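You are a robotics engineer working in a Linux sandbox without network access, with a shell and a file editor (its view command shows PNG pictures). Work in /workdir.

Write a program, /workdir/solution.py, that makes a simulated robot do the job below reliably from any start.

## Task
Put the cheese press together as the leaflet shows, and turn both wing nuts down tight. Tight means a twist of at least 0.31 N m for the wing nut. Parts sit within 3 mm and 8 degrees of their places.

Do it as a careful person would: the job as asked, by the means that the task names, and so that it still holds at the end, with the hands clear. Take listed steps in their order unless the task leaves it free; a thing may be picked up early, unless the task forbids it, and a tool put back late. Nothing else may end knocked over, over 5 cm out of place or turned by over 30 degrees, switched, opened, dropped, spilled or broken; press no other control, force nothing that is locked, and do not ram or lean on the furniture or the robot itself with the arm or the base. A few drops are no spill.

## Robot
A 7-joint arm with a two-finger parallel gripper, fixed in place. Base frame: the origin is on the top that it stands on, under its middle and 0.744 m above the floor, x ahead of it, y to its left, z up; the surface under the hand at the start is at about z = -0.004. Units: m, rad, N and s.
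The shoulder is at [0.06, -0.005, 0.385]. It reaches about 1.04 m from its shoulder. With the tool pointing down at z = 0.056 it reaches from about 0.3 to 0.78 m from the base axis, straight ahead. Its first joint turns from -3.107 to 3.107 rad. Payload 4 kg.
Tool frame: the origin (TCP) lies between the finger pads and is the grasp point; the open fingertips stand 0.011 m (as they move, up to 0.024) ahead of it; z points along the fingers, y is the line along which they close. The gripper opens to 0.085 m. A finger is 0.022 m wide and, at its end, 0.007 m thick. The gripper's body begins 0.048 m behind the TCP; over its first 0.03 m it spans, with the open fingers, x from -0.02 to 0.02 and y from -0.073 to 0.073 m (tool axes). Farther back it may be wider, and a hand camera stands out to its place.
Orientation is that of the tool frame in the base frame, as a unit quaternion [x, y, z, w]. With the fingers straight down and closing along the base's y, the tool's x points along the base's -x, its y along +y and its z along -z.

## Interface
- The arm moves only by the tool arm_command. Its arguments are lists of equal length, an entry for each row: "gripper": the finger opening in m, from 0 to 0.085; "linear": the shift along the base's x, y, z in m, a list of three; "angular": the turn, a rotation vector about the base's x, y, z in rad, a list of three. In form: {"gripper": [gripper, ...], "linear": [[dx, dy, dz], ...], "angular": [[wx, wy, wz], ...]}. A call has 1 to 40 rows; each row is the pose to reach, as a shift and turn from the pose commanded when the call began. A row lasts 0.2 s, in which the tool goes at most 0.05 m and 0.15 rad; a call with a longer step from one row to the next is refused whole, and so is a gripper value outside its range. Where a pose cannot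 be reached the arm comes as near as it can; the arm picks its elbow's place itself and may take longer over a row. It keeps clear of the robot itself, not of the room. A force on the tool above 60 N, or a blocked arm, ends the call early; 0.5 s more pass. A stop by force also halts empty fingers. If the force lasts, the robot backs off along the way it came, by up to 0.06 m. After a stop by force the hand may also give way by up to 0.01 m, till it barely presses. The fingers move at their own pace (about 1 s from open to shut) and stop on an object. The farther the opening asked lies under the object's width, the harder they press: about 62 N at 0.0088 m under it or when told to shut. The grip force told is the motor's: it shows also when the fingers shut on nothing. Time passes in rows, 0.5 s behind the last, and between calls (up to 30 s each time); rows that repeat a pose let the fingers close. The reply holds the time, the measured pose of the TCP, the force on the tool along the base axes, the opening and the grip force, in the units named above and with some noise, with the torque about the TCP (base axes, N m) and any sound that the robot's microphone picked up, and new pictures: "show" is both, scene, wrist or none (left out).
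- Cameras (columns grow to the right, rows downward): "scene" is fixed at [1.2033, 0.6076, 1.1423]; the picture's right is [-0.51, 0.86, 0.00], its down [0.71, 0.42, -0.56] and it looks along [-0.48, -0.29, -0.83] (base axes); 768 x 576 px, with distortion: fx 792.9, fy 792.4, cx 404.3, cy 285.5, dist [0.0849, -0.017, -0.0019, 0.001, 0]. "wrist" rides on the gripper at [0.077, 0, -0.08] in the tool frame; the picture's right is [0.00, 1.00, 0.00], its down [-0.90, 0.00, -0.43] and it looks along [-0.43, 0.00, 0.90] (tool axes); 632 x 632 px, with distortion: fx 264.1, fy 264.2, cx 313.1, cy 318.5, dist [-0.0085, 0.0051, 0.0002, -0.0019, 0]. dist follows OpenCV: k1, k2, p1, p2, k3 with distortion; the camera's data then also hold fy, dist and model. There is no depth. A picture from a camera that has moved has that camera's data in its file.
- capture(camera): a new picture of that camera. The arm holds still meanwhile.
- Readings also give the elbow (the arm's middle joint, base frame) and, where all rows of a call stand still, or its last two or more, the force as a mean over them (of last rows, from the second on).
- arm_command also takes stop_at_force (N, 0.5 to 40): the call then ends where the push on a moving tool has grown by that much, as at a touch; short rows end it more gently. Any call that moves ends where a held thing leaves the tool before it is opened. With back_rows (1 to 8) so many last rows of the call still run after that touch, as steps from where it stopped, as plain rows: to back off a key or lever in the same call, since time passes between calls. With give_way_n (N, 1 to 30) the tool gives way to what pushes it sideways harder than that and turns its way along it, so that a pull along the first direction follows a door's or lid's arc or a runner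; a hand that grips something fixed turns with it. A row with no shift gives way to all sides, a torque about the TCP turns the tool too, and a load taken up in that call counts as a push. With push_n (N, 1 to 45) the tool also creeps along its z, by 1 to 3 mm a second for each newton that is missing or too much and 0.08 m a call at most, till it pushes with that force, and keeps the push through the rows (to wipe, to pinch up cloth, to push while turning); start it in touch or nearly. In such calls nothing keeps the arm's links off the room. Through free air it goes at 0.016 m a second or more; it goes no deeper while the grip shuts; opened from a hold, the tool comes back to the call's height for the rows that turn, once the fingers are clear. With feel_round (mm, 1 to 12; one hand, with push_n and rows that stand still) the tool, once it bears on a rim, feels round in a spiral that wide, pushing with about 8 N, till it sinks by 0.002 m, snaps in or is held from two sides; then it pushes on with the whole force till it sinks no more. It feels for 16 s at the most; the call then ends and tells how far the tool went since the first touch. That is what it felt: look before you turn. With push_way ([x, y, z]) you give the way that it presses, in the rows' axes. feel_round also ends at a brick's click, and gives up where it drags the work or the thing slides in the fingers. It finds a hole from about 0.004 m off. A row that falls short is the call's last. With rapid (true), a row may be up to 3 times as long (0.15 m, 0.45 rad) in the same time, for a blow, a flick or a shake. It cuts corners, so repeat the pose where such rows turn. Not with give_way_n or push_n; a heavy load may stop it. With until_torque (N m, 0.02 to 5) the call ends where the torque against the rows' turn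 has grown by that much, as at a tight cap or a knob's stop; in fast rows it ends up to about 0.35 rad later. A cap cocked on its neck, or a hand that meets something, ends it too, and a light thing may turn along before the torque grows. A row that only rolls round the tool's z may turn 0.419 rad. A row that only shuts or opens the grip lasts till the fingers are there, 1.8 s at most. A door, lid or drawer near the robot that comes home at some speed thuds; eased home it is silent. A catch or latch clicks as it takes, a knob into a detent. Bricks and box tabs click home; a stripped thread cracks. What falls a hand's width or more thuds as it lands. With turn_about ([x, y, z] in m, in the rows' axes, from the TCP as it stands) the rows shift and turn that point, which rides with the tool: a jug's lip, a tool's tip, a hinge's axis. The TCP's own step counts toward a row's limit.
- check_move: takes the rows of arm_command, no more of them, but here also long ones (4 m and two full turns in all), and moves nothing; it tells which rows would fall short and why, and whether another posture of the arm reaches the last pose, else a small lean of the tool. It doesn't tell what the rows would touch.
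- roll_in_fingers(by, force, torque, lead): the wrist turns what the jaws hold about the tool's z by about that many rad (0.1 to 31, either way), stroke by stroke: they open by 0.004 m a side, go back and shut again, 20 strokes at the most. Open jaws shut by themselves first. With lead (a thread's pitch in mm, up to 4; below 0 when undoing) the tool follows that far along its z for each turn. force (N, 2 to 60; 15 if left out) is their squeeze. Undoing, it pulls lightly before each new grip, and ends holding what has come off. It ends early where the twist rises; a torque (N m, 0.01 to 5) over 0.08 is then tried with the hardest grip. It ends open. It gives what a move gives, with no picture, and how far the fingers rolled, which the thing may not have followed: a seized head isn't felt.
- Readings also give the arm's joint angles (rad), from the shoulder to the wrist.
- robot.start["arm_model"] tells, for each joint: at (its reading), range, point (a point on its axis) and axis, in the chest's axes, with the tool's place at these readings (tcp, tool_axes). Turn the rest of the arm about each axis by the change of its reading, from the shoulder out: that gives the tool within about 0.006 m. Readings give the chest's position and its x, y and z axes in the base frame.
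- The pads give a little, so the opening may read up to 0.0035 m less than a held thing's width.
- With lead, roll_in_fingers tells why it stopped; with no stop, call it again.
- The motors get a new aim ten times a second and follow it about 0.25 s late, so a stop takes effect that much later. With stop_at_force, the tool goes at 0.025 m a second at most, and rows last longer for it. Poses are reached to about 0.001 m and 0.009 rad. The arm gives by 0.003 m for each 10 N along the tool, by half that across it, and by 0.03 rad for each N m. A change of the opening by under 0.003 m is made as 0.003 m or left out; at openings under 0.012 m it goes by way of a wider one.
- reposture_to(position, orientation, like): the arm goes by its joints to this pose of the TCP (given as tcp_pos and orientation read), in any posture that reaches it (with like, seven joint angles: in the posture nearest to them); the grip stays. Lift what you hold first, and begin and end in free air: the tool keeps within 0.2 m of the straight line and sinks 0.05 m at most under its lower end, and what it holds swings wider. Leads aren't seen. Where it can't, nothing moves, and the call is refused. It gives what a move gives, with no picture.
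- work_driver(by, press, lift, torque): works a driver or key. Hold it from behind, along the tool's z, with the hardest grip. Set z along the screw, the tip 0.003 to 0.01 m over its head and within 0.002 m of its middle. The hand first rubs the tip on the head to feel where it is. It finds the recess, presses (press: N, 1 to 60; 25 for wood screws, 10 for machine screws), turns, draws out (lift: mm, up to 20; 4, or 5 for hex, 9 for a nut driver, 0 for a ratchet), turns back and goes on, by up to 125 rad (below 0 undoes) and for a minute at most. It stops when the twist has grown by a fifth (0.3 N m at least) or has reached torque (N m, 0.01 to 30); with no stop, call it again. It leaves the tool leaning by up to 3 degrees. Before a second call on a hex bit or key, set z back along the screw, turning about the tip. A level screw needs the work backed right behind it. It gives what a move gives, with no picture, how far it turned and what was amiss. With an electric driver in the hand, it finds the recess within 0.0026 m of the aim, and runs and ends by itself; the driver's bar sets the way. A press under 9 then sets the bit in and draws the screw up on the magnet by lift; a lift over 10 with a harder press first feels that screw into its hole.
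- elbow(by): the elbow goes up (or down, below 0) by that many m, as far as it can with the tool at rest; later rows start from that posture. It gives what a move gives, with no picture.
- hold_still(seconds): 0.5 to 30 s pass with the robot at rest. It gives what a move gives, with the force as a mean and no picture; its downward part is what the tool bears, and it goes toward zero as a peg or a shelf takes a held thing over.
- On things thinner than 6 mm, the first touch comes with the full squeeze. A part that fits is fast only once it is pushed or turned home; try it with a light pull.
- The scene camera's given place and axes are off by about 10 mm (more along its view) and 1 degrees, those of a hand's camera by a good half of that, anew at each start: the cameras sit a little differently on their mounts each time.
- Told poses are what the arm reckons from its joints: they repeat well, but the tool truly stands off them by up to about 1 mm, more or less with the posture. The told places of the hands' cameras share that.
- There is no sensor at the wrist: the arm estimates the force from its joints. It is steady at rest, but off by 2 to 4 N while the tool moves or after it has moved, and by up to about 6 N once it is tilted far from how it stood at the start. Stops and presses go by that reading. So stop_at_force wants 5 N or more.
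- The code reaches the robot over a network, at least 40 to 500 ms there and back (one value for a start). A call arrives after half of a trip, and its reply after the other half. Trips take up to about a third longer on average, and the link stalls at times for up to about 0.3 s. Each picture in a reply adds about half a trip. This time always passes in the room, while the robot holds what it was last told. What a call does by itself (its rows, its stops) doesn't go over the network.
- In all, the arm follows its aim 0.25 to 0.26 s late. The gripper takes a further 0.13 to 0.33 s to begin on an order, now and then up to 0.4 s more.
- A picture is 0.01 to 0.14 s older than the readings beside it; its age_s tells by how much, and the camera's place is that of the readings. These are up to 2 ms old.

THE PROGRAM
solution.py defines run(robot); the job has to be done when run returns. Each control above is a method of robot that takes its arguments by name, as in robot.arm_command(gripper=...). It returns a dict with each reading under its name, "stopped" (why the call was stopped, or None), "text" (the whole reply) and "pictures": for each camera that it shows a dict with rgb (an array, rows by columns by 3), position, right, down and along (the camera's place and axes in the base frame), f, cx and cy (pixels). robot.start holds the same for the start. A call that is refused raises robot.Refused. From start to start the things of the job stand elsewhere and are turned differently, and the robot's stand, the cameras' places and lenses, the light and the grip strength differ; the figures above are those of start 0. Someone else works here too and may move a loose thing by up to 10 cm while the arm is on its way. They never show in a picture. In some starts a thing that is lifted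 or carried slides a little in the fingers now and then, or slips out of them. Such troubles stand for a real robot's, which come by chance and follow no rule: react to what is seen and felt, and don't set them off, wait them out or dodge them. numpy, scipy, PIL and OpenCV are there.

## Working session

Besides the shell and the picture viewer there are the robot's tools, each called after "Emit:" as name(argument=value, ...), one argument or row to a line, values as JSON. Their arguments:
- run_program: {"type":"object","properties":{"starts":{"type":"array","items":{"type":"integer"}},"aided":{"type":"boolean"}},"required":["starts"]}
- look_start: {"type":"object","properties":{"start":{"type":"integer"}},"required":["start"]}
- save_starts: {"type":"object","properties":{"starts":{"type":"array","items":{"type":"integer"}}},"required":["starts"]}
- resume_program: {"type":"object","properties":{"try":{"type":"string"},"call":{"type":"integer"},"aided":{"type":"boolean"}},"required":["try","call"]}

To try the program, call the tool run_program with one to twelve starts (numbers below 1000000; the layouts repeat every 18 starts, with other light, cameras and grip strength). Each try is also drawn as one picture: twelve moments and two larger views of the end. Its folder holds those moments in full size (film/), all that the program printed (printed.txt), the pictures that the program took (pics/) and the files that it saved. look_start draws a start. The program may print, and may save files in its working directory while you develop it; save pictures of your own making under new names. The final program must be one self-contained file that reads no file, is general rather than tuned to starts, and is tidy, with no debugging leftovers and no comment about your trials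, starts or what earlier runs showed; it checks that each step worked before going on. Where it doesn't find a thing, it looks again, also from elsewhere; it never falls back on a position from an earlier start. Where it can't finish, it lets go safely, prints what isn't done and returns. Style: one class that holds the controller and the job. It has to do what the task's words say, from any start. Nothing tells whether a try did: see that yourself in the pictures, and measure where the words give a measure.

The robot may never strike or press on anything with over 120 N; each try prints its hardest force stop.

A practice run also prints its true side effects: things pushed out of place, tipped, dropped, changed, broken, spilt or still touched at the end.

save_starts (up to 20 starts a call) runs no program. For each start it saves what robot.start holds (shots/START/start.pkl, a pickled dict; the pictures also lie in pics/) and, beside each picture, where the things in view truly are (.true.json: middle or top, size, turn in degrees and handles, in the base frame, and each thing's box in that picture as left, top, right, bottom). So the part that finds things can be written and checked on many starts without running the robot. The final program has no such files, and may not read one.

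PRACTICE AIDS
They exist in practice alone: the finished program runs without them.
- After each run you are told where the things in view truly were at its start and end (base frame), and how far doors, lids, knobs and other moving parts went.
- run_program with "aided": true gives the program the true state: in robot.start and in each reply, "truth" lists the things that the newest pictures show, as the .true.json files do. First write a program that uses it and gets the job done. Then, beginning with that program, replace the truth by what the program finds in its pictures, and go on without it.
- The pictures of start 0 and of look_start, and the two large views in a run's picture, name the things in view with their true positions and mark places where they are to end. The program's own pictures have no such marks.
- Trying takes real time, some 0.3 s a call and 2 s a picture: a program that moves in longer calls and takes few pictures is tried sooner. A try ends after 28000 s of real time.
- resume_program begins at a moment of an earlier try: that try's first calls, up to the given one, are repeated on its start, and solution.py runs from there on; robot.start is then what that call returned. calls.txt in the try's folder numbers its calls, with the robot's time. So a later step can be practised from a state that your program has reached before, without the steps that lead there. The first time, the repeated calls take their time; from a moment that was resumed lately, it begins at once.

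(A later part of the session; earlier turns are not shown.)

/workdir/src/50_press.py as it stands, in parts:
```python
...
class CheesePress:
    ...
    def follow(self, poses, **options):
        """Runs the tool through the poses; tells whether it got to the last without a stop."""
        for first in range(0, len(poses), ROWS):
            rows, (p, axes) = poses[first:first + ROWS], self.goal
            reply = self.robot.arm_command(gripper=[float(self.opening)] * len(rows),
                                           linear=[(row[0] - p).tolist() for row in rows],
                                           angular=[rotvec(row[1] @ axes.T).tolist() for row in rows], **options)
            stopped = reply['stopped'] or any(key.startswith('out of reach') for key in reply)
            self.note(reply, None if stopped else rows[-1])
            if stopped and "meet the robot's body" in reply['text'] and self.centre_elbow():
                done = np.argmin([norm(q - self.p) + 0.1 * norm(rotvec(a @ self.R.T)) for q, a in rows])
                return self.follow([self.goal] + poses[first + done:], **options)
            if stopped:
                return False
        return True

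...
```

```bash
cd /workdir && awk '$1>=560 && $1<=628' runs/061_start134/dev_calls.txt | cut -c1-230 | sed -e 's/arm_command/ac/' -e 's/q \[.*\] yaw/yaw/'; grep "straddle" runs/061_start134/log.txt | head -40 | cut -c1-100
```

```text
560 ac 2 {} t 1411.3 [0.3818, 0.116, 0.1969] F [-1.0, 4.9, 4.2] T [-0.38, -0.2, -0.07] w 0.0248 36.0 yaw 84  
561 ac 2 {} t 1412.4 [0.3818, 0.1168, 0.1969] F [-1.7, 1.7, 5.6] T [-0.29, -0.22, -0.27] w 0.0248 35.0 yaw 92  
562 ac 2 {} t 1413.5 [0.382, 0.1169, 0.1969] F [-1.5, 1.4, 5.1] T [-0.31, -0.17, 0.24] w 0.0248 35.1 yaw 76  
563 ac 2 {} t 1414.7 [0.382, 0.117, 0.1969] F [-1.6, 1.5, 5.0] T [-0.23, -0.06, -0.07] w 0.0248 35.5 yaw 84  
564 ac 2 {} t 1416.6 [0.382, 0.1169, 0.1969] F [-0.49, 1.55, 0.06] T [-0.19, -0.11, -0.04] w 0.0392 0.0 yaw 84  
565 ac 3 {} t 1418.0 [0.3817, 0.1165, 0.2605] F [-1.4, 1.8, -2.6] T [-0.35, -0.32, -0.03] w 0.0392 0.0 yaw 84  
566 ac 22 {} t 1423.5 [0.2904, 0.1099, 0.2611] F [-2.3, 2.59, -0.98] T [-0.48, -0.35, -0.07] w 0.054 0.1 yaw 2006  
568 ac 2 {} t 1430.3 [0.2918, 0.1088, 0.2611] F [-3.2, 4.8, -2.9] T [-0.79, -0.46, -0.08] w 0.054 0.1 yaw 2006  
569 ac 9 {'stop_at_force': 7} t 1432.8 [0.2916, 0.1083, 0.2214] F [-0.9, 0.7, 1.1] T [-0.13, -0.12, -0.03] w 0.054 0.2 yaw 2006  
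570 ac 1 {} t 1433.8 [0.2915, 0.1083, 0.2212] F [-0.81, 0.82, 0.99] T [-0.14, -0.11, -0.03] w 0.054 0.0 yaw 2006  
571 ac 2 {} t 1435.8 [0.2912, 0.1082, 0.2213] F [-1.29, 1.34, 1.07] T [-0.3, -0.11, -0.04] w 0.044 19.7 yaw 2006  
572 ac 2 {} t 1437.0 [0.2912, 0.1082, 0.2213] F [-2.7, 0.8, 9.4] T [-0.31, -0.07, -0.04] w 0.044 18.3 yaw 2006  
573 ac 40 {'until_torque': 0.4} t 1446.2 [0.2911, 0.1095, 0.2206] F [-5.6, 2.5, 11.1] T [-0.15, -0.53, 0.07] w 0.044 18.9 yaw -1133  
574 ac 2 {} t 1448.1 [0.291, 0.1095, 0.2206] F [-2.67, 0.83, 1.75] T [-0.1, -0.53, 0.04] w 0.054 0.0 yaw -1133  
575 ac 15 {} t 1452.0 [0.2917, 0.1081, 0.2204] F [-1.3, 1.0, 0.2] T [-0.15, -0.21, -0.04] w 0.054 0.1 yaw 2008  
576 ac 2 {} t 1454.2 [0.2916, 0.1082, 0.2205] F [-1.63, 1.13, 0.62] T [-0.18, -0.24, -0.05] w 0.044 18.7 yaw 2010  
577 ac 2 {} t 1455.4 [0.2916, 0.1083, 0.2204] F [-3.1, 0.4, 9.0] T [-0.2, -0.19, -0.05] w 0.044 19.2 yaw 2010  
578 ac 40 {'until_torque': 0.4} t 1464.5 [0.2911, 0.109, 0.2198] F [-5.9, 3.8, 9.6] T [-0.33, -0.44, 0.15] w 0.044 19.2 yaw -1132  
579 ac 2 {} t 1466.5 [0.2911, 0.109, 0.2198] F [-2.84, 1.54, 0.42] T [-0.26, -0.44, 0.12] w 0.054 0.1 yaw -1133  
580 ac 15 {} t 1470.4 [0.2919, 0.1078, 0.2194] F [-1.8, 0.0, -0.4] T [-0.01, -0.21, -0.03] w 0.054 0.1 yaw 2008  
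581 ac 2 {} t 1472.7 [0.2919, 0.1078, 0.2195] F [-1.62, 0.44, 0.26] T [-0.07, -0.15, -0.03] w 0.044 19.2 yaw 2010  
582 ac 2 {} t 1473.9 [0.2919, 0.1078, 0.2194] F [-2.9, -0.3, 8.7] T [-0.09, -0.12, -0.03] w 0.044 18.9 yaw 2010  
583 ac 40 {'until_torque': 0.4} t 1483.0 [0.2908, 0.109, 0.2187] F [-4.5, 2.9, 8.9] T [-0.21, -0.19, 0.04] w 0.044 18.8 yaw -622  
584 ac 2 {} t 1485.0 [0.2908, 0.109, 0.2187] F [-1.57, 1.03, -0.11] T [-0.15, -0.21, 0.01] w 0.054 0.0 yaw -624  
585 ac 2 {} t 1486.1 [0.2915, 0.108, 0.26] F [-2.2, -0.3, -0.6] T [-0.02, -0.35, -0.05] w 0.054 0.0 yaw -624  
586 ac 27 {} t 1492.3 [0.4728, 0.1231, 0.2606] F [-4.46, 1.54, 1.15] T [-0.21, -0.79, -0.02] w 0.054 0.1 yaw 1862  
588 ac 2 {} t 1498.5 [0.4727, 0.1232, 0.2606] F [-4.6, 1.5, 1.0] T [-0.21, -0.8, -0.02] w 0.054 0.1 yaw 1860  
589 ac 8 {'stop_at_force': 7} t 1500.8 [0.4733, 0.1235, 0.2204] F [-2.7, 0.5, 0.2] T [-0.18, -0.31, 0.18] w 0.054 0.1 yaw 1860  
590 ac 1 {} t 1501.9 [0.4735, 0.1236, 0.2209] F [-2.72, 0.49, 0.2] T [-0.19, -0.31, 0.18] w 0.054 0.1 yaw 1860  
591 ac 2 {} t 1504.1 [0.4726, 0.1235, 0.2211] F [-3.88, 1.39, 0.74] T [-0.4, -0.41, 0.14] w 0.044 19.1 yaw 1860  
592 ac 2 {} t 1505.3 [0.4727, 0.1235, 0.2211] F [-5.4, 1.4, 6.7] T [-0.41, -0.35, 0.14] w 0.044 19.1 yaw 1860  
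593 ac 40 {'until_torque': 0.4} t 1514.2 [0.4733, 0.125, 0.2199] F [-5.2, 4.2, 5.5] T [-0.48, -0.38, 0.02] w 0.044 18.7 yaw -1277  
594 ac 2 {} t 1516.1 [0.4733, 0.1251, 0.2199] F [-3.27, 2.36, -0.23] T [-0.41, -0.45, 0.0] w 0.054 0.1 yaw -1277  
595 ac 15 {} t 1519.9 [0.4738, 0.1232, 0.2197] F [-1.3, 1.6, -0.9] T [-0.31, -0.14, 0.0] w 0.054 0.0 yaw 1872  
596 ac 2 {} t 1521.4 [0.4739, 0.1236, 0.2199] F [0.08, 0.91, -0.84] T [-0.27, -0.08, 0.01] w 0.044 19.1 yaw 1867  
597 ac 2 {} t 1522.6 [0.4739, 0.1236, 0.2198] F [-0.4, -0.9, 5.0] T [-0.3, -0.02, 0.01] w 0.044 19.3 yaw 1867  
598 ac 40 {'until_torque': 0.4} t 1531.3 [0.4735, 0.1248, 0.2194] F [-3.0, 2.2, 7.1] T [-0.35, -0.14, -0.08] w 0.044 18.6 yaw -1273  
599 ac 2 {} t 1533.5 [0.4735, 0.1249, 0.2194] F [-1.89, 1.06, 0.01] T [-0.27, -0.21, -0.12] w 0.054 0.0 yaw -1274  
600 ac 15 {} t 1537.2 [0.4734, 0.1234, 0.2197] F [-2.0, 3.2, -1.1] T [-0.45, -0.24, -0.13] w 0.054 0.0 yaw 1872  
601 ac 2 {} t 1539.0 [0.4735, 0.1237, 0.2197] F [0.07, 3.11, -0.47] T [-0.34, 0.0, -0.08] w 0.044 18.7 yaw 1872  
602 ac 2 {} t 1540.2 [0.4735, 0.1237, 0.2196] F [0.2, 3.5, 5.5] T [-0.36, 0.06, -0.07] w 0.044 18.8 yaw 1872  
603 ac 40 {'until_torque': 0.4} t 1548.9 [0.4734, 0.1244, 0.2187] F [-1.0, 1.0, 6.2] T [-0.12, -0.11, 0.12] w 0.044 18.5 yaw -1277  
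604 ac 2 {} t 1550.8 [0.4734, 0.1244, 0.2187] F [-1.17, -0.37, 0.04] T [-0.06, -0.2, 0.09] w 0.054 0.1 yaw -1277  
605 ac 15 {} t 1554.6 [0.473, 0.1233, 0.2187] F [-2.4, 1.9, -1.7] T [-0.36, -0.48, -0.12] w 0.054 0.1 yaw 1869  
606 ac 2 {} t 1556.3 [0.4734, 0.1237, 0.2191] F [-1.94, 2.15, -1.73] T [-0.29, -0.57, -0.14] w 0.044 19.3 yaw 1866  
607 ac 2 {} t 1557.5 [0.4734, 0.1237, 0.2191] F [-2.7, 2.5, 3.8] T [-0.31, -0.52, -0.14] w 0.044 18.9 yaw 1866  
608 ac 40 {'until_torque': 0.4} t 1569.0 [0.4735, 0.1245, 0.2181] F [-1.5, 2.1, 6.6] T [-0.31, -0.25, 0.05] w 0.044 19.0 yaw -1273  
609 ac 2 {} t 1571.0 [0.4735, 0.1245, 0.2181] F [-1.73, 0.99, 0.37] T [-0.27, -0.35, 0.02] w 0.054 0.0 yaw -1274  
610 ac 2 {} t 1572.1 [0.4732, 0.1238, 0.26] F [-2.5, 1.5, -3.0] T [-0.19, -0.36, 0.04] w 0.054 0.1 yaw -1281  
611 ac 39 {} t 1580.7 [0.2919, 0.108, 0.2587] F [-1.36, 0.76, -0.76] T [-0.16, -0.19, -0.1] w 0.054 0.0 yaw 2521  
613 ac 2 {} t 1586.8 [0.2957, 0.1079, 0.2586] F [-2.6, 1.2, -0.3] T [-0.18, -0.44, -0.11] w 0.054 0.0 yaw 2503  
614 ac 9 {'stop_at_force': 7} t 1589.3 [0.2955, 0.1076, 0.2162] F [-1.5, 3.1, 0.5] T [-0.5, -0.25, -0.01] w 0.054 0.0 yaw 2503  
615 ac 1 {} t 1590.2 [0.2958, 0.1078, 0.2165] F [-1.48, 3.08, 0.58] T [-0.49, -0.26, 0.0] w 0.054 0.1 yaw 2503  
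616 ac 2 {} t 1592.0 [0.2953, 0.1074, 0.2166] F [-2.12, 1.99, 1.16] T [-0.53, -0.23, 0.01] w 0.044 18.9 yaw 2503  
617 ac 2 {} t 1593.1 [0.2953, 0.1074, 0.2166] F [-4.3, 0.3, 9.8] T [-0.56, -0.17, 0.0] w 0.044 18.8 yaw 2503  
618 ac 40 {'until_torque': 0.4} t 1601.9 [0.2974, 0.1098, 0.2155] F [-3.1, 3.1, 7.8] T [-0.29, -0.38, 0.04] w 0.044 18.7 yaw -1139  
619 ac 2 {} t 1603.9 [0.2974, 0.1098, 0.2155] F [-2.93, 0.58, -1.76] T [-0.17, -0.49, 0.01] w 0.0552 0.0 yaw -1139  
620 ac 15 {} t 1607.6 [0.2954, 0.108, 0.2151] F [-2.4, 1.9, 0.0] T [-0.25, -0.41, 0.05] w 0.0552 0.1 yaw 2007  
621 ac 2 {} t 1609.8 [0.2977, 0.109, 0.2161] F [-1.06, 2.51, 0.17] T [-0.21, -0.62, 0.02] w 0.044 19.1 yaw 2006  
622 ac 2 {} t 1611.0 [0.2977, 0.109, 0.2161] F [-1.8, 1.6, 9.0] T [-0.28, -0.57, 0.01] w 0.044 19.2 yaw 2006  
623 ac 40 {'until_torque': 0.4} t 1619.9 [0.2985, 0.1069, 0.2152] F [0.9, -2.6, 13.0] T [-0.38, -0.09, 0.05] w 0.044 19.0 yaw -645  
624 ac 2 {} t 1621.9 [0.2985, 0.1068, 0.2151] F [-1.28, 2.22, -0.13] T [-0.35, -0.23, 0.05] w 0.054 0.0 yaw -643  
625 ac 2 {} t 1623.0 [0.295, 0.1082, 0.2604] F [-1.4, 1.4, -2.9] T [-0.19, -0.32, -0.1] w 0.054 0.1 yaw -643  
626 ac 27 {} t 1629.2 [0.4733, 0.1238, 0.2574] F [-3.08, 2.79, -2.12] T [-0.49, -0.61, -0.01] w 0.054 0.0 yaw 1860  
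628 ac 2 {} t 1633.5 [0.4733, 0.1239, 0.2576] F [-3.85, 3.05, -1.86] T [-0.49, -0.59, -0.01] w 0.054 0.0 yaw 1860  
[534]   straddle nut [290.1 110.4 206.3] yaw 25 tilt 0 sc 0.57 
[546]   straddle nut [472.7 123.2 205.2] yaw 17 tilt 0 sc 0.56 
[569]   straddle nut [291.7 108.1 205.7] yaw 25 tilt 0 sc 0.52 
[589]   straddle nut [473.  123.5 205.7] yaw 17 tilt 0 sc 0.57 
[614]   straddle nut [295.7 107.9 200.8] yaw 53 tilt 0 sc 0.58 
[648]   straddle nut [298.6 107.1 200.8] yaw 53 tilt 0 sc 0.57 
[659]   straddle nut [478.4 121.5 202.2] yaw 17 tilt 0 sc 0.61 
[671]   straddle nut [296.8 108.2 205.1] yaw 53 tilt 0 sc 0.52 
[679]   straddle nut [296.3 108.5 205.5] yaw 168 tilt 0 sc 0.54 
[687]   straddle nut [296.8 108.8 206.1] yaw 102 tilt 0 sc 0.57 
[695]   straddle nut [298.  108.3 208.4] yaw 37 tilt 0 sc 0.58 
[703]   straddle nut [295.6 109.1 208.1] yaw 152 tilt 0 sc 0.55 
[712]   straddle nut [477.3 124.6 204.2] yaw 16 tilt 0 sc 0.59 
[720]   straddle nut [478.8 124.9 205.8] yaw 131 tilt 0 sc 0.59 
[728]   straddle nut [478.4 124.2 205.5] yaw 65 tilt 0 sc 0.52 
[749]   straddle nut [296.7 108.7 204.7] yaw 86 tilt 0 sc 0.54 
[764]   straddle nut [479.3 122.  203.3] yaw -180 tilt 0 sc 0.56 
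[784]   straddle nut [297.8 109.4 204.4] yaw 71 tilt 0 sc 0.55 
[804]   straddle nut [477.9 120.7 201.3] yaw 131 tilt 0 sc 0.51 
[824]   straddle nut [296.4 109.6 202.6] yaw 70 tilt 0 sc 0.57 
[844]   straddle nut [477.4 119.2 199.7] yaw 131 tilt 0 sc 0.52 
[865]   straddle nut [296.  109.7 201.8] yaw 70 tilt 0 sc 0.53 
[885]   straddle nut [477.1 116.9 198.3] yaw 132 tilt 0 sc 0.51 
[899]   straddle nut [475.9 114.1 199.3] yaw 154 tilt 0 sc 0.53 
[949]   straddle nut [299.6 147.8 200.6] yaw 58 tilt 0 sc 0.46 
[958]   straddle nut [302.6 146.7 199.6] yaw 42 tilt 0 sc 0.52 
[1003]   straddle nut [302.3 147.8 201.6] yaw 41 tilt 0 sc 0.53 
[1034]   straddle nut [481.6 112.4 200.1] yaw 146 tilt 0 sc 0.53 
```

View /workdir/runs/061_start134/film.png

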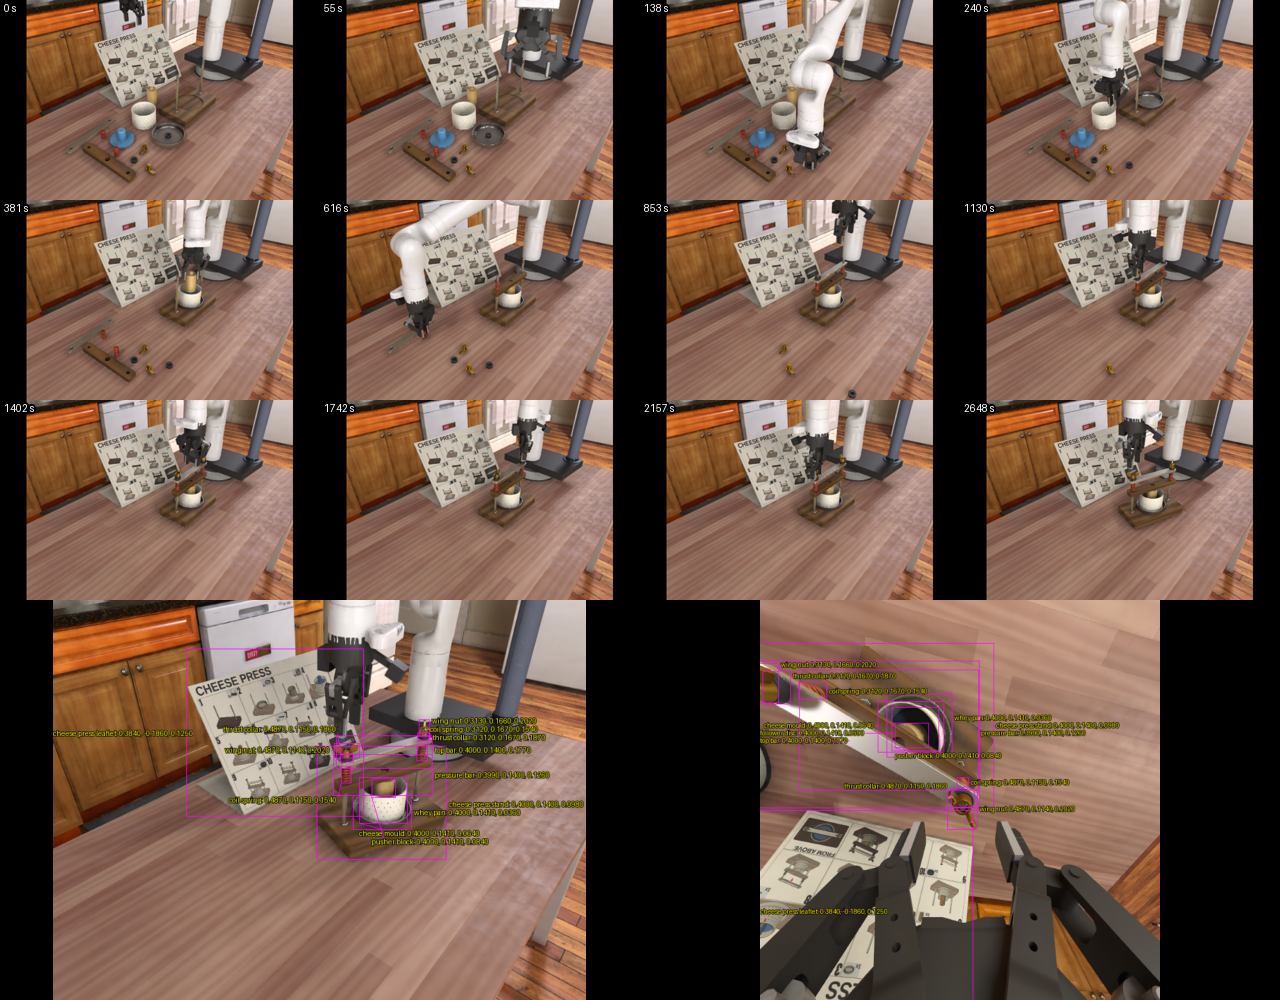

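```bash
cd /workdir && awk '($1>=884 && $1<=1069)' runs/061_start134/dev_calls.txt | cut -c1-230 | sed -e 's/arm_command/ac/' -e 's/q \[.*\] yaw/yaw/' -e 's/ t [0-9.]* / /' -e 's/stopped in row/STOP/' | cut -c1-150
```

```text
884 ac 2 {} [0.4776, 0.1173, 0.2525] F [-3.5, -0.1, -1.0] T [-0.05, -0.51, -0.01] w 0.054 0.1 yaw 732  
885 ac 8 {'stop_at_force': 7} [0.4767, 0.1164, 0.2128] F [-1.4, 1.0, 1.0] T [-0.15, -0.23, 0.05] w 0.054 0.2 yaw 732  
886 ac 1 {} [0.477, 0.1167, 0.2131] F [-1.38, 1.04, 0.94] T [-0.16, -0.23, 0.05] w 0.054 0.1 yaw 732  
887 ac 2 {} [0.4772, 0.1172, 0.2134] F [-1.15, 1.55, 0.98] T [-0.18, -0.19, 0.02] w 0.044 18.9 yaw 732  
888 ac 2 {} [0.4772, 0.1172, 0.2134] F [-3.0, 1.0, 7.1] T [-0.23, -0.17, 0.06] w 0.044 18.9 yaw 732  
889 ac 40 {'until_torque': 0.4} [0.4786, 0.1172, 0.213] F [-3.0, -0.2, 7.8] T [0.03, -0.62, 0.21] w 0.044 18.8 yaw -1287  
890 ac 2 {} [0.4786, 0.1172, 0.2129] F [-4.29, 0.08, 2.3] T [0.08, -0.74, 0.01] w 0.054 0.0 yaw -1287  
891 ac 15 {} [0.4767, 0.1169, 0.2123] F [-0.3, 1.1, -0.4] T [-0.17, -0.02, 0.03] w 0.054 0.1 yaw 1865  
892 ac 2 {} [0.4784, 0.1172, 0.2134] F [0.45, 2.45, 0.24] T [-0.31, -0.4, 0.04] w 0.044 18.7 yaw 1860  
893 ac 2 {} [0.4784, 0.1172, 0.2134] F [-0.2, 1.8, 6.0] T [-0.35, -0.33, 0.03] w 0.044 19.0 yaw 1860  
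894 ac 40 {'until_torque': 0.4} [0.4774, 0.1176, 0.2129] F [-0.8, 1.6, -0.8] T [-0.23, -0.38, -0.15] w 0.044 18.5 yaw 1110 STOP 11: the torque grew by
895 ac 2 {} [0.4774, 0.1176, 0.2129] F [-1.75, 1.68, -0.96] T [-0.29, -0.4, -0.03] w 0.054 0.0 yaw 1113  
896 ac 1 {} [0.4774, 0.1176, 0.2129] F [-2.07, 1.73, -1.03] T [-0.29, -0.39, -0.04] w 0.054 0.0 yaw 1113  
898 ac 12 {} [0.4756, 0.1138, 0.2172] F [-1.9, 0.9, 1.0] T [-0.08, -0.33, 0.05] w 0.054 0.1 yaw 2235  
899 ac 1 {'stop_at_force': 7} [0.4756, 0.1139, 0.2172] F [-1.9, 0.8, 0.9] T [-0.09, -0.32, 0.05] w 0.054 0.0 yaw 2235  
900 ac 1 {} [0.4756, 0.1139, 0.2172] F [-1.94, 0.82, 0.99] T [-0.07, -0.32, 0.05] w 0.054 0.0 yaw 2235  
901 ac 1 {} [0.4756, 0.1139, 0.2172] F [-1.97, 0.78, 0.97] T [-0.07, -0.33, 0.04] w 0.054 0.0 yaw 2235  
902 ac 1 {} [0.4756, 0.1139, 0.2172] F [-2.0, 0.8, 0.96] T [-0.08, -0.33, 0.05] w 0.054 0.0 yaw 2235  
903 ac 1 {} [0.4756, 0.1139, 0.2172] F [-1.98, 0.81, 0.97] T [-0.08, -0.33, 0.05] w 0.054 0.0 yaw 2235  
904 ac 2 {} [0.4765, 0.1149, 0.2173] F [0.35, 0.89, 1.45] T [0.04, -0.13, 0.06] w 0.0188 37.7 yaw 2228  
905 ac 2 {} [0.4765, 0.1149, 0.2173] F [-6.0, -1.3, 29.0] T [0.02, 0.08, 0.03] w 0.0188 37.9 yaw 2228  
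906 ac 40 {'until_torque': 0.4} [0.476, 0.1145, 0.2172] F [-2.9, 0.3, 1.2] T [-0.2, -0.3, 0.05] w 0.0184 37.3 yaw 2115 STOP 9: the torque grew by the 
907 ac 1 {} [0.4767, 0.1148, 0.2172] F [-8.8, -2.9, 27.0] T [-0.12, 0.05, 0.06] w 0.0184 37.4 yaw 2118  
908 ac 2 {} [0.4767, 0.1148, 0.2171] F [-9.8, -3.2, 27.7] T [-0.09, 0.03, 0.14] w 0.0184 37.7 yaw 2113  
909 ac 2 {} [0.4767, 0.1149, 0.2171] F [-10.1, -2.9, 28.0] T [-0.16, -0.03, 0.38] w 0.0184 37.5 yaw 2106  
910 ac 2 {} [0.4767, 0.1149, 0.2171] F [-10.2, -2.7, 27.9] T [-0.16, -0.04, 0.36] w 0.0184 36.9 yaw 2106  
911 ac 2 {} [0.4777, 0.115, 0.2171] F [-9.5, -2.3, 26.7] T [-0.15, -0.16, 0.34] w 0.0184 36.7 yaw 2090  
912 ac 2 {} [0.4778, 0.115, 0.2171] F [-9.3, -0.6, 26.2] T [-0.47, -0.25, 0.42] w 0.0184 37.8 yaw 2085  
913 ac 2 {} [0.4779, 0.115, 0.2171] F [-8.3, -1.9, 25.8] T [-0.41, -0.26, 0.45] w 0.0184 37.1 yaw 2083  
914 ac 2 {} [0.4779, 0.1151, 0.2171] F [-8.5, -1.1, 26.5] T [-0.51, -0.32, 0.51] w 0.0184 37.9 yaw 2071  
915 ac 2 {} [0.478, 0.1151, 0.2171] F [-8.4, -1.1, 26.6] T [-0.5, -0.3, 0.48] w 0.0184 37.6 yaw 2071  
916 ac 2 {} [0.4779, 0.1152, 0.2171] F [-7.8, -2.0, 27.2] T [-0.35, -0.08, 0.58] w 0.0184 37.9 yaw 2062  
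917 ac 2 {} [0.4784, 0.1153, 0.2173] F [-6.5, -1.7, 26.8] T [-0.42, -0.19, 0.58] w 0.0184 37.7 yaw 2050  
918 ac 2 {} [0.4785, 0.1153, 0.2173] F [-6.8, -1.9, 26.9] T [-0.4, -0.21, 0.65] w 0.0184 37.5 yaw 2046  
919 ac 2 {} [0.4786, 0.1153, 0.2173] F [-6.2, -1.9, 26.4] T [-0.41, -0.14, 0.69] w 0.0188 37.7 yaw 2041  
920 ac 1 {} [0.4786, 0.1154, 0.2173] F [-6.15, -1.87, 26.38] T [-0.43, -0.15, 0.66] w 0.0188 38.3 yaw 2040  
921 ac 1 {} [0.4786, 0.1154, 0.2173] F [-6.19, -1.84, 26.36] T [-0.41, -0.16, 0.63] w 0.0188 37.9 yaw 2040  
922 ac 1 {} [0.4785, 0.1154, 0.2173] F [-6.22, -1.83, 26.34] T [-0.45, -0.16, 0.63] w 0.0188 38.1 yaw 2040  
923 ac 1 {} [0.4785, 0.1154, 0.2173] F [-6.27, -1.8, 26.32] T [-0.43, -0.2, 0.61] w 0.0188 38.1 yaw 2039  
924 ac 2 {} [0.4788, 0.1155, 0.2173] F [-6.3, -2.0, 25.5] T [-0.34, -0.31, 0.6] w 0.0188 37.4 yaw 2032  
925 ac 2 {} [0.4789, 0.1156, 0.2173] F [-5.6, -1.9, 25.6] T [-0.43, -0.09, 0.7] w 0.0188 38.2 yaw 2026  
926 ac 1 {} [0.4789, 0.1156, 0.2173] F [-5.66, -1.98, 25.67] T [-0.43, -0.1, 0.67] w 0.0188 38.2 yaw 2027  
927 ac 1 {} [0.4789, 0.1156, 0.2173] F [-5.69, -1.96, 25.65] T [-0.41, -0.12, 0.66] w 0.0188 38.6 yaw 2027  
928 ac 1 {} [0.4789, 0.1156, 0.2172] F [-5.72, -1.92, 25.64] T [-0.42, -0.13, 0.65] w 0.0188 38.1 yaw 2024  
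929 ac 1 {} [0.4789, 0.1156, 0.2172] F [-5.73, -1.87, 25.65] T [-0.42, -0.13, 0.65] w 0.0188 38.5 yaw 2024  
930 ac 2 {} [0.479, 0.1157, 0.217] F [-6.8, -1.4, 25.5] T [-0.37, -0.36, 0.6] w 0.0188 38.3 yaw 2017  
931 ac 2 {} [0.479, 0.1158, 0.217] F [-5.2, -0.3, 25.3] T [-0.51, -0.13, 0.76] w 0.0188 38.5 yaw 2015  
932 ac 1 {} [0.479, 0.1157, 0.217] F [-5.26, -0.26, 25.36] T [-0.54, -0.14, 0.77] w 0.0188 38.8 yaw 2014  
933 ac 1 {} [0.479, 0.1157, 0.217] F [-5.31, -0.25, 25.38] T [-0.54, -0.15, 0.75] w 0.0188 38.4 yaw 2014  
934 ac 1 {} [0.479, 0.1157, 0.217] F [-5.34, -0.26, 25.39] T [-0.52, -0.17, 0.71] w 0.0188 38.9 yaw 2014  
935 ac 1 {} [0.479, 0.1158, 0.217] F [-5.36, -0.26, 25.39] T [-0.46, -0.18, 0.68] w 0.0188 38.4 yaw 2013  
936 ac 1 {} [0.479, 0.1158, 0.217] F [-5.37, -0.23, 25.36] T [-0.51, -0.19, 0.71] w 0.0188 38.1 yaw 2013  
937 ac 1 {} [0.479, 0.1158, 0.217] F [-5.43, -0.18, 25.39] T [-0.51, -0.2, 0.66] w 0.0188 38.5 yaw 2013  
938 ac 1 {} [0.4794, 0.1158, 0.217] F [-5.06, -0.04, 25.2] T [-0.53, -0.39, 0.54] w 0.0188 38.6 yaw 2003  
939 ac 1 {} [0.4794, 0.1158, 0.217] F [-4.53, 0.03, 25.12] T [-0.51, -0.36, 0.51] w 0.0188 38.5 yaw 2003  
940 ac 2 {} [0.4794, 0.1157, 0.217] F [-2.28, 0.49, 0.06] T [-0.16, -0.36, -0.03] w 0.0545 0.0 yaw 2005  
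941 ac 1 {} [0.4794, 0.1157, 0.217] F [-2.21, 0.49, 0.05] T [-0.16, -0.35, -0.02] w 0.0545 0.0 yaw 2005  
942 ac 1 {} [0.4793, 0.1157, 0.217] F [-2.19, 0.5, 0.06] T [-0.16, -0.35, -0.03] w 0.0545 0.1 yaw 2005  
943 ac 1 {} [0.4793, 0.1157, 0.217] F [-2.16, 0.52, 0.07] T [-0.16, -0.35, -0.02] w 0.0545 0.0 yaw 2005  
944 ac 1 {} [0.4794, 0.1158, 0.217] F [-2.16, 0.51, 0.08] T [-0.17, -0.35, -0.03] w 0.0545 0.2 yaw 2005  
945 ac 3 {} [0.4766, 0.1145, 0.2603] F [-2.0, 0.6, -2.0] T [-0.13, -0.22, -0.17] w 0.0545 0.0 yaw 1987  
946 ac 26 {} [0.2958, 0.1095, 0.2552] F [-0.68, 2.45, -0.91] T [-0.42, -0.05, 0.01] w 0.0545 0.1 yaw -344  
948 ac 28 {} [0.3001, 0.1476, 0.2548] F [-1.2, -0.1, 0.1] T [-0.02, -0.27, 0.14] w 0.0545 0.1 yaw 2580  
949 ac 8 {'stop_at_force': 7} [0.2999, 0.1483, 0.2156] F [0.0, 1.2, 1.6] T [-0.26, -0.01, 0.04] w 0.0545 0.0 yaw 2580  
950 ac 1 {} [0.3, 0.1483, 0.2159] F [-0.04, 1.17, 1.49] T [-0.26, -0.01, 0.04] w 0.0545 0.1 yaw 2580  
951 ac 2 {} [0.2996, 0.1478, 0.216] F [-0.09, 3.02, 1.08] T [-0.56, -0.03, -0.01] w 0.044 19.0 yaw 2589  
952 ac 2 {} [0.2996, 0.1479, 0.216] F [-1.5, 2.6, 9.5] T [-0.57, 0.02, -0.01] w 0.044 18.9 yaw 2589  
953 ac 40 {'until_torque': 0.4} [0.2999, 0.1488, 0.2159] F [-1.7, 2.1, 0.1] T [-0.19, -0.29, 0.03] w 0.044 18.6 yaw 2307 STOP 5: the torque grew by th
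954 ac 2 {} [0.2997, 0.1485, 0.2157] F [-1.8, 1.53, -0.48] T [-0.2, -0.26, 0.04] w 0.054 0.0 yaw 2307  
955 ac 1 {} [0.2998, 0.1486, 0.2158] F [-1.9, 1.3, -0.5] T [-0.19, -0.25, 0.04] w 0.054 0.2 yaw 2307  
957 ac 20 {} [0.3022, 0.1467, 0.2166] F [-0.7, 0.6, 0.8] T [-0.15, -0.05, 0.05] w 0.054 0.2 yaw 293  
958 ac 1 {'stop_at_force': 7} [0.3025, 0.1465, 0.2178] F [-1.7, 1.4, -0.5] T [-0.32, -0.11, 0.07] w 0.054 0.0 yaw 293  
959 ac 1 {} [0.3024, 0.1465, 0.2176] F [-1.7, 1.42, -0.47] T [-0.32, -0.11, 0.07] w 0.054 0.1 yaw 293  
960 ac 1 {} [0.3025, 0.1465, 0.2177] F [-1.69, 1.45, -0.45] T [-0.32, -0.1, 0.07] w 0.054 0.0 yaw 293  
961 ac 1 {} [0.3024, 0.1465, 0.2177] F [-1.68, 1.46, -0.47] T [-0.31, -0.1, 0.06] w 0.054 0.1 yaw 293  
962 ac 1 {} [0.3024, 0.1465, 0.2177] F [-1.67, 1.41, -0.48] T [-0.31, -0.1, 0.06] w 0.054 0.0 yaw 293  
963 ac 2 {} [0.3024, 0.1465, 0.2178] F [-2.62, 2.0, -0.18] T [-0.15, -0.08, 0.04] w 0.0184 34.2 yaw 293  
964 ac 2 {} [0.3024, 0.1465, 0.2178] F [-9.7, -0.4, 34.5] T [-0.27, 0.14, 0.04] w 0.0184 34.3 yaw 293  
965 ac 40 {'until_torque': 0.4} [0.3023, 0.1461, 0.2177] F [-1.1, -0.1, 1.5] T [-0.12, -0.01, 0.05] w 0.0184 34.3 yaw 247 STOP 5: the torque grew by t
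966 ac 1 {} [0.3023, 0.1461, 0.2176] F [-6.9, -3.6, 36.2] T [-0.29, 0.22, 0.06] w 0.0184 34.4 yaw 247  
967 ac 2 {} [0.3023, 0.1461, 0.2176] F [-7.1, -3.7, 35.6] T [-0.3, 0.12, 0.26] w 0.0184 34.3 yaw 241  
968 ac 2 {} [0.3023, 0.1461, 0.2176] F [-7.1, -3.7, 35.8] T [-0.28, 0.16, 0.32] w 0.0184 33.8 yaw 241  
969 ac 2 {} [0.3023, 0.1461, 0.2176] F [-6.7, -3.8, 35.6] T [-0.29, 0.17, 0.51] w 0.0184 34.6 yaw 237  
970 ac 2 {} [0.3023, 0.1461, 0.2176] F [-6.8, -3.9, 35.6] T [-0.28, 0.17, 0.54] w 0.0184 34.4 yaw 235  
971 ac 2 {} [0.3022, 0.1461, 0.2176] F [-7.5, -3.4, 35.4] T [-0.3, 0.08, 0.54] w 0.0184 34.1 yaw 222  
972 ac 2 {} [0.3045, 0.1484, 0.2175] F [-6.0, -1.3, 31.4] T [-0.21, -0.17, 0.27] w 0.0184 34.1 yaw 204  
973 ac 2 {} [0.3045, 0.1484, 0.2175] F [-7.0, -1.7, 33.6] T [-0.17, -0.22, 0.27] w 0.0184 34.4 yaw 202  
974 ac 2 {} [0.3045, 0.1484, 0.2175] F [-6.1, -0.6, 33.1] T [-0.17, -0.17, 0.48] w 0.0184 34.3 yaw 200  
975 ac 2 {} [0.3045, 0.1483, 0.2175] F [-6.0, -0.2, 34.1] T [-0.2, -0.12, 0.53] w 0.0188 34.4 yaw 192  
976 ac 2 {} [0.3043, 0.1483, 0.2175] F [-5.8, 0.8, 33.2] T [-0.4, -0.14, 0.57] w 0.0188 34.8 yaw 184  
977 ac 2 {} [0.3043, 0.1483, 0.2174] F [-5.7, 2.0, 32.9] T [-0.63, -0.12, 0.58] w 0.0188 35.2 yaw 178  
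978 ac 2 {} [0.3042, 0.1484, 0.2174] F [-6.3, 0.2, 33.9] T [-0.56, -0.12, 0.64] w 0.0188 35.1 yaw 172  
979 ac 2 {} [0.3042, 0.1483, 0.2174] F [-6.5, 0.6, 33.6] T [-0.68, -0.18, 0.68] w 0.0188 35.2 yaw 170  
980 ac 2 {} [0.3041, 0.1483, 0.2173] F [-7.0, -0.4, 33.1] T [-0.56, -0.26, 0.76] w 0.0188 35.5 yaw 158  
981 ac 1 {} [0.3041, 0.1484, 0.2173] F [-7.03, -0.28, 33.15] T [-0.56, -0.28, 0.72] w 0.0188 35.8 yaw 156  
982 ac 1 {} [0.3041, 0.1484, 0.2173] F [-7.05, -0.23, 33.15] T [-0.54, -0.28, 0.66] w 0.0188 35.2 yaw 156  
983 ac 1 {} [0.3041, 0.1484, 0.2173] F [-7.02, -0.2, 33.08] T [-0.56, -0.29, 0.69] w 0.0188 35.7 yaw 156  
984 ac 1 {} [0.3041, 0.1484, 0.2173] F [-7.0, -0.18, 33.03] T [-0.54, -0.31, 0.67] w 0.0188 35.7 yaw 156  
985 ac 2 {} [0.3041, 0.1484, 0.2173] F [-7.1, -0.8, 33.3] T [-0.4, -0.4, 0.68] w 0.0192 35.7 yaw 154  
986 ac 2 {} [0.3041, 0.1485, 0.2172] F [-7.0, -1.3, 33.6] T [-0.38, -0.47, 0.87] w 0.0192 36.4 yaw 146  
987 ac 1 {} [0.3041, 0.1485, 0.2172] F [-7.03, -1.18, 33.62] T [-0.36, -0.45, 0.81] w 0.0192 35.9 yaw 146  
988 ac 1 {} [0.3041, 0.1485, 0.2172] F [-7.04, -1.09, 33.56] T [-0.38, -0.45, 0.8] w 0.0192 35.7 yaw 144  
989 ac 1 {} [0.3041, 0.1485, 0.2172] F [-7.03, -1.02, 33.54] T [-0.38, -0.45, 0.77] w 0.0192 36.0 yaw 144  
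990 ac 1 {} [0.3041, 0.1485, 0.2172] F [-7.04, -0.96, 33.5] T [-0.38, -0.43, 0.75] w 0.0192 36.6 yaw 144  
991 ac 1 {} [0.3041, 0.1485, 0.2172] F [-7.07, -0.88, 33.46] T [-0.38, -0.44, 0.72] w 0.0192 36.5 yaw 144  
992 ac 1 {} [0.3041, 0.1485, 0.2172] F [-7.07, -0.78, 33.4] T [-0.41, -0.44, 0.73] w 0.0192 35.9 yaw 144  
993 ac 1 {} [0.3041, 0.1486, 0.2171] F [-7.1, -0.7, 33.38] T [-0.39, -0.43, 0.69] w 0.0192 36.0 yaw 144  
994 ac 1 {} [0.3041, 0.1486, 0.2171] F [-7.16, -0.61, 33.37] T [-0.44, -0.43, 0.73] w 0.0192 35.8 yaw 144  
995 ac 2 {} [0.3041, 0.1485, 0.2173] F [-1.92, 3.03, -0.43] T [-0.5, -0.2, 0.0] w 0.0548 0.0 yaw 156  
996 ac 1 {} [0.3041, 0.1486, 0.2173] F [-1.76, 3.0, -0.64] T [-0.5, -0.2, -0.01] w 0.0548 0.0 yaw 156  
997 ac 1 {} [0.3041, 0.1486, 0.2173] F [-1.79, 3.02, -0.63] T [-0.5, -0.2, 0.0] w 0.0548 0.1 yaw 156  
998 ac 1 {} [0.3041, 0.1485, 0.2173] F [-1.8, 3.03, -0.61] T [-0.5, -0.21, -0.01] w 0.0548 0.1 yaw 156  
999 ac 1 {} [0.3041, 0.1486, 0.2173] F [-1.8, 3.02, -0.62] T [-0.5, -0.2, -0.01] w 0.0548 0.1 yaw 156  
1000 ac 1 {} [0.3021, 0.1467, 0.2173] F [-0.4, 2.1, 0.3] T [-0.39, -0.07, 0.0] w 0.0548 0.0 yaw 114  
1002 ac 3 {} [0.3024, 0.1477, 0.2192] F [-1.7, 1.1, 1.1] T [-0.15, -0.28, -0.12] w 0.0548 0.1 yaw 271  
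1003 ac 1 {'stop_at_force': 7} [0.3023, 0.1477, 0.2192] F [-1.7, 1.1, 1.0] T [-0.15, -0.26, -0.12] w 0.0548 0.1 yaw 271  
1004 ac 1 {} [0.3023, 0.1477, 0.2192] F [-1.77, 1.02, 0.99] T [-0.14, -0.28, -0.12] w 0.0548 0.1 yaw 271  
1005 ac 1 {} [0.3024, 0.1477, 0.2192] F [-1.79, 1.04, 0.99] T [-0.14, -0.28, -0.12] w 0.0548 0.1 yaw 271  
1006 ac 1 {} [0.3024, 0.1477, 0.2192] F [-1.77, 1.04, 1.01] T [-0.15, -0.28, -0.11] w 0.0548 0.1 yaw 271  
1007 ac 1 {} [0.3023, 0.1477, 0.2192] F [-1.76, 1.06, 0.99] T [-0.16, -0.28, -0.12] w 0.0548 0.1 yaw 271  
1008 ac 2 {} [0.3024, 0.1477, 0.2191] F [-1.5, 1.41, 0.59] T [-0.21, -0.21, -0.11] w 0.0184 33.0 yaw 271  
1009 ac 2 {} [0.3023, 0.1477, 0.2191] F [-7.8, -2.5, 35.3] T [-0.3, -0.07, -0.12] w 0.0184 33.1 yaw 271  
1010 ac 40 {'until_torque': 0.4} [0.3023, 0.1475, 0.2187] F [-2.5, 1.4, 2.2] T [-0.32, -0.13, 0.06] w 0.018 33.0 yaw 186 STOP 7: the torque grew by th
1011 ac 1 {} [0.3023, 0.1476, 0.2187] F [-9.1, -3.2, 35.5] T [-0.42, 0.09, 0.01] w 0.018 32.5 yaw 186  
1012 ac 2 {} [0.3023, 0.1476, 0.2187] F [-9.2, -3.4, 35.6] T [-0.48, 0.0, 0.2] w 0.018 32.8 yaw 184  
1013 ac 2 {} [0.3023, 0.1476, 0.2187] F [-9.2, -3.4, 35.6] T [-0.45, 0.01, 0.27] w 0.018 32.2 yaw 184  
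1014 ac 2 {} [0.3024, 0.1477, 0.2187] F [-8.9, -3.8, 35.2] T [-0.47, -0.02, 0.38] w 0.018 33.2 yaw 178  
1015 ac 2 {} [0.3024, 0.1477, 0.2187] F [-7.8, -2.8, 35.3] T [-0.47, 0.03, 0.46] w 0.018 32.7 yaw 174  
1016 ac 2 {} [0.3024, 0.1478, 0.2187] F [-8.0, -3.1, 35.2] T [-0.4, -0.03, 0.66] w 0.018 33.1 yaw 170  
1017 ac 1 {} [0.3024, 0.1478, 0.2187] F [-8.08, -3.01, 35.0] T [-0.42, -0.05, 0.66] w 0.018 33.1 yaw 168  
1018 ac 1 {} [0.3024, 0.1479, 0.2187] F [-8.06, -2.93, 34.96] T [-0.42, -0.03, 0.68] w 0.018 33.5 yaw 168  
1019 ac 1 {} [0.3025, 0.1479, 0.2187] F [-8.04, -2.87, 35.0] T [-0.43, -0.02, 0.64] w 0.018 33.3 yaw 168  
1020 ac 1 {} [0.3025, 0.1481, 0.2186] F [-8.02, -2.85, 34.98] T [-0.43, -0.03, 0.58] w 0.018 33.1 yaw 166  
1021 ac 1 {} [0.3025, 0.1481, 0.2186] F [-8.01, -2.86, 34.95] T [-0.4, -0.01, 0.57] w 0.018 33.1 yaw 166  
1022 ac 1 {} [0.3025, 0.1481, 0.2186] F [-7.97, -2.85, 34.9] T [-0.39, -0.01, 0.55] w 0.018 32.5 yaw 164  
1023 ac 1 {} [0.3025, 0.1481, 0.2186] F [-7.91, -2.85, 34.9] T [-0.38, -0.01, 0.56] w 0.018 32.5 yaw 164  
1024 ac 1 {} [0.3025, 0.1481, 0.2186] F [-7.87, -2.87, 34.88] T [-0.39, -0.01, 0.57] w 0.018 33.3 yaw 164  
1025 ac 2 {} [0.3023, 0.148, 0.2186] F [-1.48, 1.41, 0.21] T [-0.14, -0.15, 0.06] w 0.0552 0.0 yaw 166  
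1026 ac 1 {} [0.3023, 0.148, 0.2186] F [-1.42, 1.49, 0.14] T [-0.14, -0.16, 0.05] w 0.0552 0.1 yaw 166  
1027 ac 1 {} [0.3023, 0.148, 0.2186] F [-1.4, 1.51, 0.12] T [-0.15, -0.16, 0.05] w 0.0552 0.0 yaw 166  
1028 ac 1 {} [0.3023, 0.148, 0.2186] F [-1.41, 1.55, 0.11] T [-0.16, -0.16, 0.05] w 0.0552 0.0 yaw 166  
1029 ac 1 {} [0.3022, 0.148, 0.2186] F [-1.41, 1.57, 0.13] T [-0.15, -0.15, 0.06] w 0.0552 0.0 yaw 166  
1030 ac 3 {} [0.3026, 0.1483, 0.2601] F [-1.5, 3.4, -0.8] T [-0.56, -0.3, 0.03] w 0.0552 0.0 yaw 148  
1031 ac 22 {} [0.4759, 0.1138, 0.2567] F [-1.65, 2.76, 0.21] T [-0.48, -0.28, 0.01] w 0.0552 0.0 yaw 2118  
1033 ac 2 {} [0.482, 0.1123, 0.2565] F [-2.7, 2.6, 0.5] T [-0.31, -0.44, -0.04] w 0.0552 0.1 yaw 2099  
1034 ac 8 {'stop_at_force': 7} [0.4816, 0.1118, 0.2177] F [-1.1, 2.7, 0.0] T [-0.51, -0.13, -0.01] w 0.0552 0.1 yaw 2099  
1035 ac 1 {} [0.4816, 0.1123, 0.2174] F [-0.97, 2.38, 0.14] T [-0.46, -0.12, 0.0] w 0.0552 0.0 yaw 2102  
1036 ac 1 {} [0.4817, 0.1123, 0.2175] F [-0.94, 2.38, 0.16] T [-0.46, -0.11, -0.01] w 0.0552 0.0 yaw 2102  
1037 ac 1 {} [0.4817, 0.1122, 0.2175] F [-0.95, 2.38, 0.16] T [-0.45, -0.12, 0.0] w 0.0552 0.0 yaw 2102  
1038 ac 1 {} [0.4817, 0.1123, 0.2175] F [-0.92, 2.39, 0.15] T [-0.46, -0.11, 0.0] w 0.0552 0.1 yaw 2102  
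1039 ac 2 {} [0.4813, 0.112, 0.2175] F [-1.64, 2.39, 0.25] T [-0.57, -0.1, -0.03] w 0.0184 32.0 yaw 2099  
1040 ac 2 {} [0.4813, 0.1121, 0.2175] F [-9.6, 0.2, 27.0] T [-0.62, 0.17, -0.05] w 0.0184 32.4 yaw 2099  
1041 ac 40 {'until_torque': 0.4} [0.4836, 0.1131, 0.2173] F [-3.3, 0.8, 0.0] T [-0.32, -0.29, -0.13] w 0.0184 32.1 yaw 2006 STOP 9: the torque grew by
1042 ac 1 {} [0.4837, 0.1131, 0.2172] F [-10.0, -1.3, 26.1] T [-0.39, -0.04, -0.08] w 0.0184 32.6 yaw 2006  
1043 ac 2 {} [0.4837, 0.1131, 0.2172] F [-10.5, -1.5, 26.9] T [-0.34, -0.05, 0.06] w 0.0184 32.4 yaw 2001  
1044 ac 2 {} [0.4837, 0.1131, 0.2172] F [-10.6, -1.5, 26.9] T [-0.33, -0.07, 0.1] w 0.0184 32.3 yaw 1996  
1045 ac 2 {} [0.4837, 0.1132, 0.2172] F [-10.7, -1.3, 26.9] T [-0.35, -0.07, 0.14] w 0.0184 32.2 yaw 1989  
1046 ac 2 {} [0.4838, 0.1132, 0.2172] F [-9.8, -0.9, 26.3] T [-0.43, 0.0, 0.38] w 0.0184 32.1 yaw 1987  
1047 ac 2 {} [0.4843, 0.1133, 0.2172] F [-10.0, -1.1, 26.7] T [-0.41, -0.08, 0.36] w 0.0188 32.4 yaw 1977  
1048 ac 2 {} [0.4845, 0.1133, 0.2172] F [-9.4, 0.0, 25.7] T [-0.5, -0.37, 0.34] w 0.0188 32.8 yaw 1972  
1049 ac 2 {} [0.4848, 0.1133, 0.2171] F [-9.7, 0.0, 25.8] T [-0.36, -0.3, 0.43] w 0.0188 32.2 yaw 1962  
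1050 ac 2 {} [0.4852, 0.1133, 0.2171] F [-11.0, 0.4, 26.9] T [-0.59, -0.41, 0.36] w 0.0188 32.0 yaw 1958  
1051 ac 2 {} [0.4855, 0.1134, 0.2171] F [-8.9, -1.0, 24.5] T [-0.42, -0.44, 0.4] w 0.0188 32.6 yaw 1948  
1052 ac 2 {} [0.4856, 0.1134, 0.2171] F [-7.4, -0.6, 24.1] T [-0.38, -0.35, 0.52] w 0.0188 32.9 yaw 1943  
1053 ac 2 {} [0.4856, 0.1134, 0.2171] F [-7.3, -0.6, 23.7] T [-0.41, -0.37, 0.54] w 0.0188 32.3 yaw 1938  
1054 ac 2 {} [0.4857, 0.1134, 0.2171] F [-7.5, -0.8, 24.2] T [-0.42, -0.36, 0.54] w 0.0188 32.8 yaw 1933  
1055 ac 2 {} [0.4863, 0.1135, 0.2172] F [-6.1, 0.3, 22.6] T [-0.54, -0.37, 0.32] w 0.0188 33.0 yaw 1913  
1056 ac 2 {} [0.4863, 0.1135, 0.2171] F [-6.6, 0.2, 23.2] T [-0.57, -0.35, 0.35] w 0.0188 32.7 yaw 1913  
1057 ac 2 {} [0.4865, 0.1135, 0.2171] F [-7.7, 0.6, 23.2] T [-0.66, -0.42, 0.47] w 0.0188 32.5 yaw 1907  
1058 ac 2 {} [0.4865, 0.1136, 0.2171] F [-7.0, -0.5, 23.1] T [-0.69, -0.42, 0.59] w 0.0188 33.2 yaw 1906  
1059 ac 2 {} [0.4868, 0.1138, 0.2171] F [-5.6, 1.3, 24.4] T [-0.7, -0.36, 0.34] w 0.0188 33.4 yaw 1885  
1060 ac 2 {} [0.4868, 0.1138, 0.2171] F [-5.5, 1.2, 23.5] T [-0.78, -0.47, 0.61] w 0.0188 33.0 yaw 1885  
1061 ac 1 {} [0.4868, 0.1138, 0.2171] F [-5.58, 1.12, 24.1] T [-0.72, -0.37, 0.54] w 0.0188 33.4 yaw 1885  
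1062 ac 1 {} [0.4868, 0.1138, 0.2171] F [-5.61, 1.13, 24.13] T [-0.75, -0.45, 0.54] w 0.0188 33.4 yaw 1885  
1063 ac 1 {} [0.4868, 0.1138, 0.2171] F [-5.62, 1.18, 24.07] T [-0.77, -0.46, 0.56] w 0.0188 33.2 yaw 1882  
1064 ac 1 {} [0.4868, 0.1138, 0.2171] F [-5.64, 1.22, 24.03] T [-0.76, -0.45, 0.59] w 0.0188 33.2 yaw 1882  
1065 ac 2 {} [0.4866, 0.1138, 0.2171] F [-4.69, 3.21, -0.24] T [-0.56, -0.72, -0.17] w 0.0548 0.1 yaw 1879  
1066 ac 1 {} [0.4866, 0.1138, 0.217] F [-4.63, 3.33, -0.62] T [-0.56, -0.73, -0.17] w 0.0548 0.0 yaw 1879  
1067 ac 1 {} [0.4867, 0.1138, 0.217] F [-4.62, 3.31, -0.62] T [-0.56, -0.73, -0.17] w 0.0548 0.0 yaw 1879  
1068 ac 1 {} [0.4866, 0.1138, 0.217] F [-4.63, 3.3, -0.6] T [-0.56, -0.72, -0.17] w 0.0548 0.1 yaw 1879  
1069 ac 1 {} [0.4866, 0.1138, 0.217] F [-4.63, 3.29, -0.6] T [-0.55, -0.72, -0.17] w 0.0548 0.0 yaw 1879  
```

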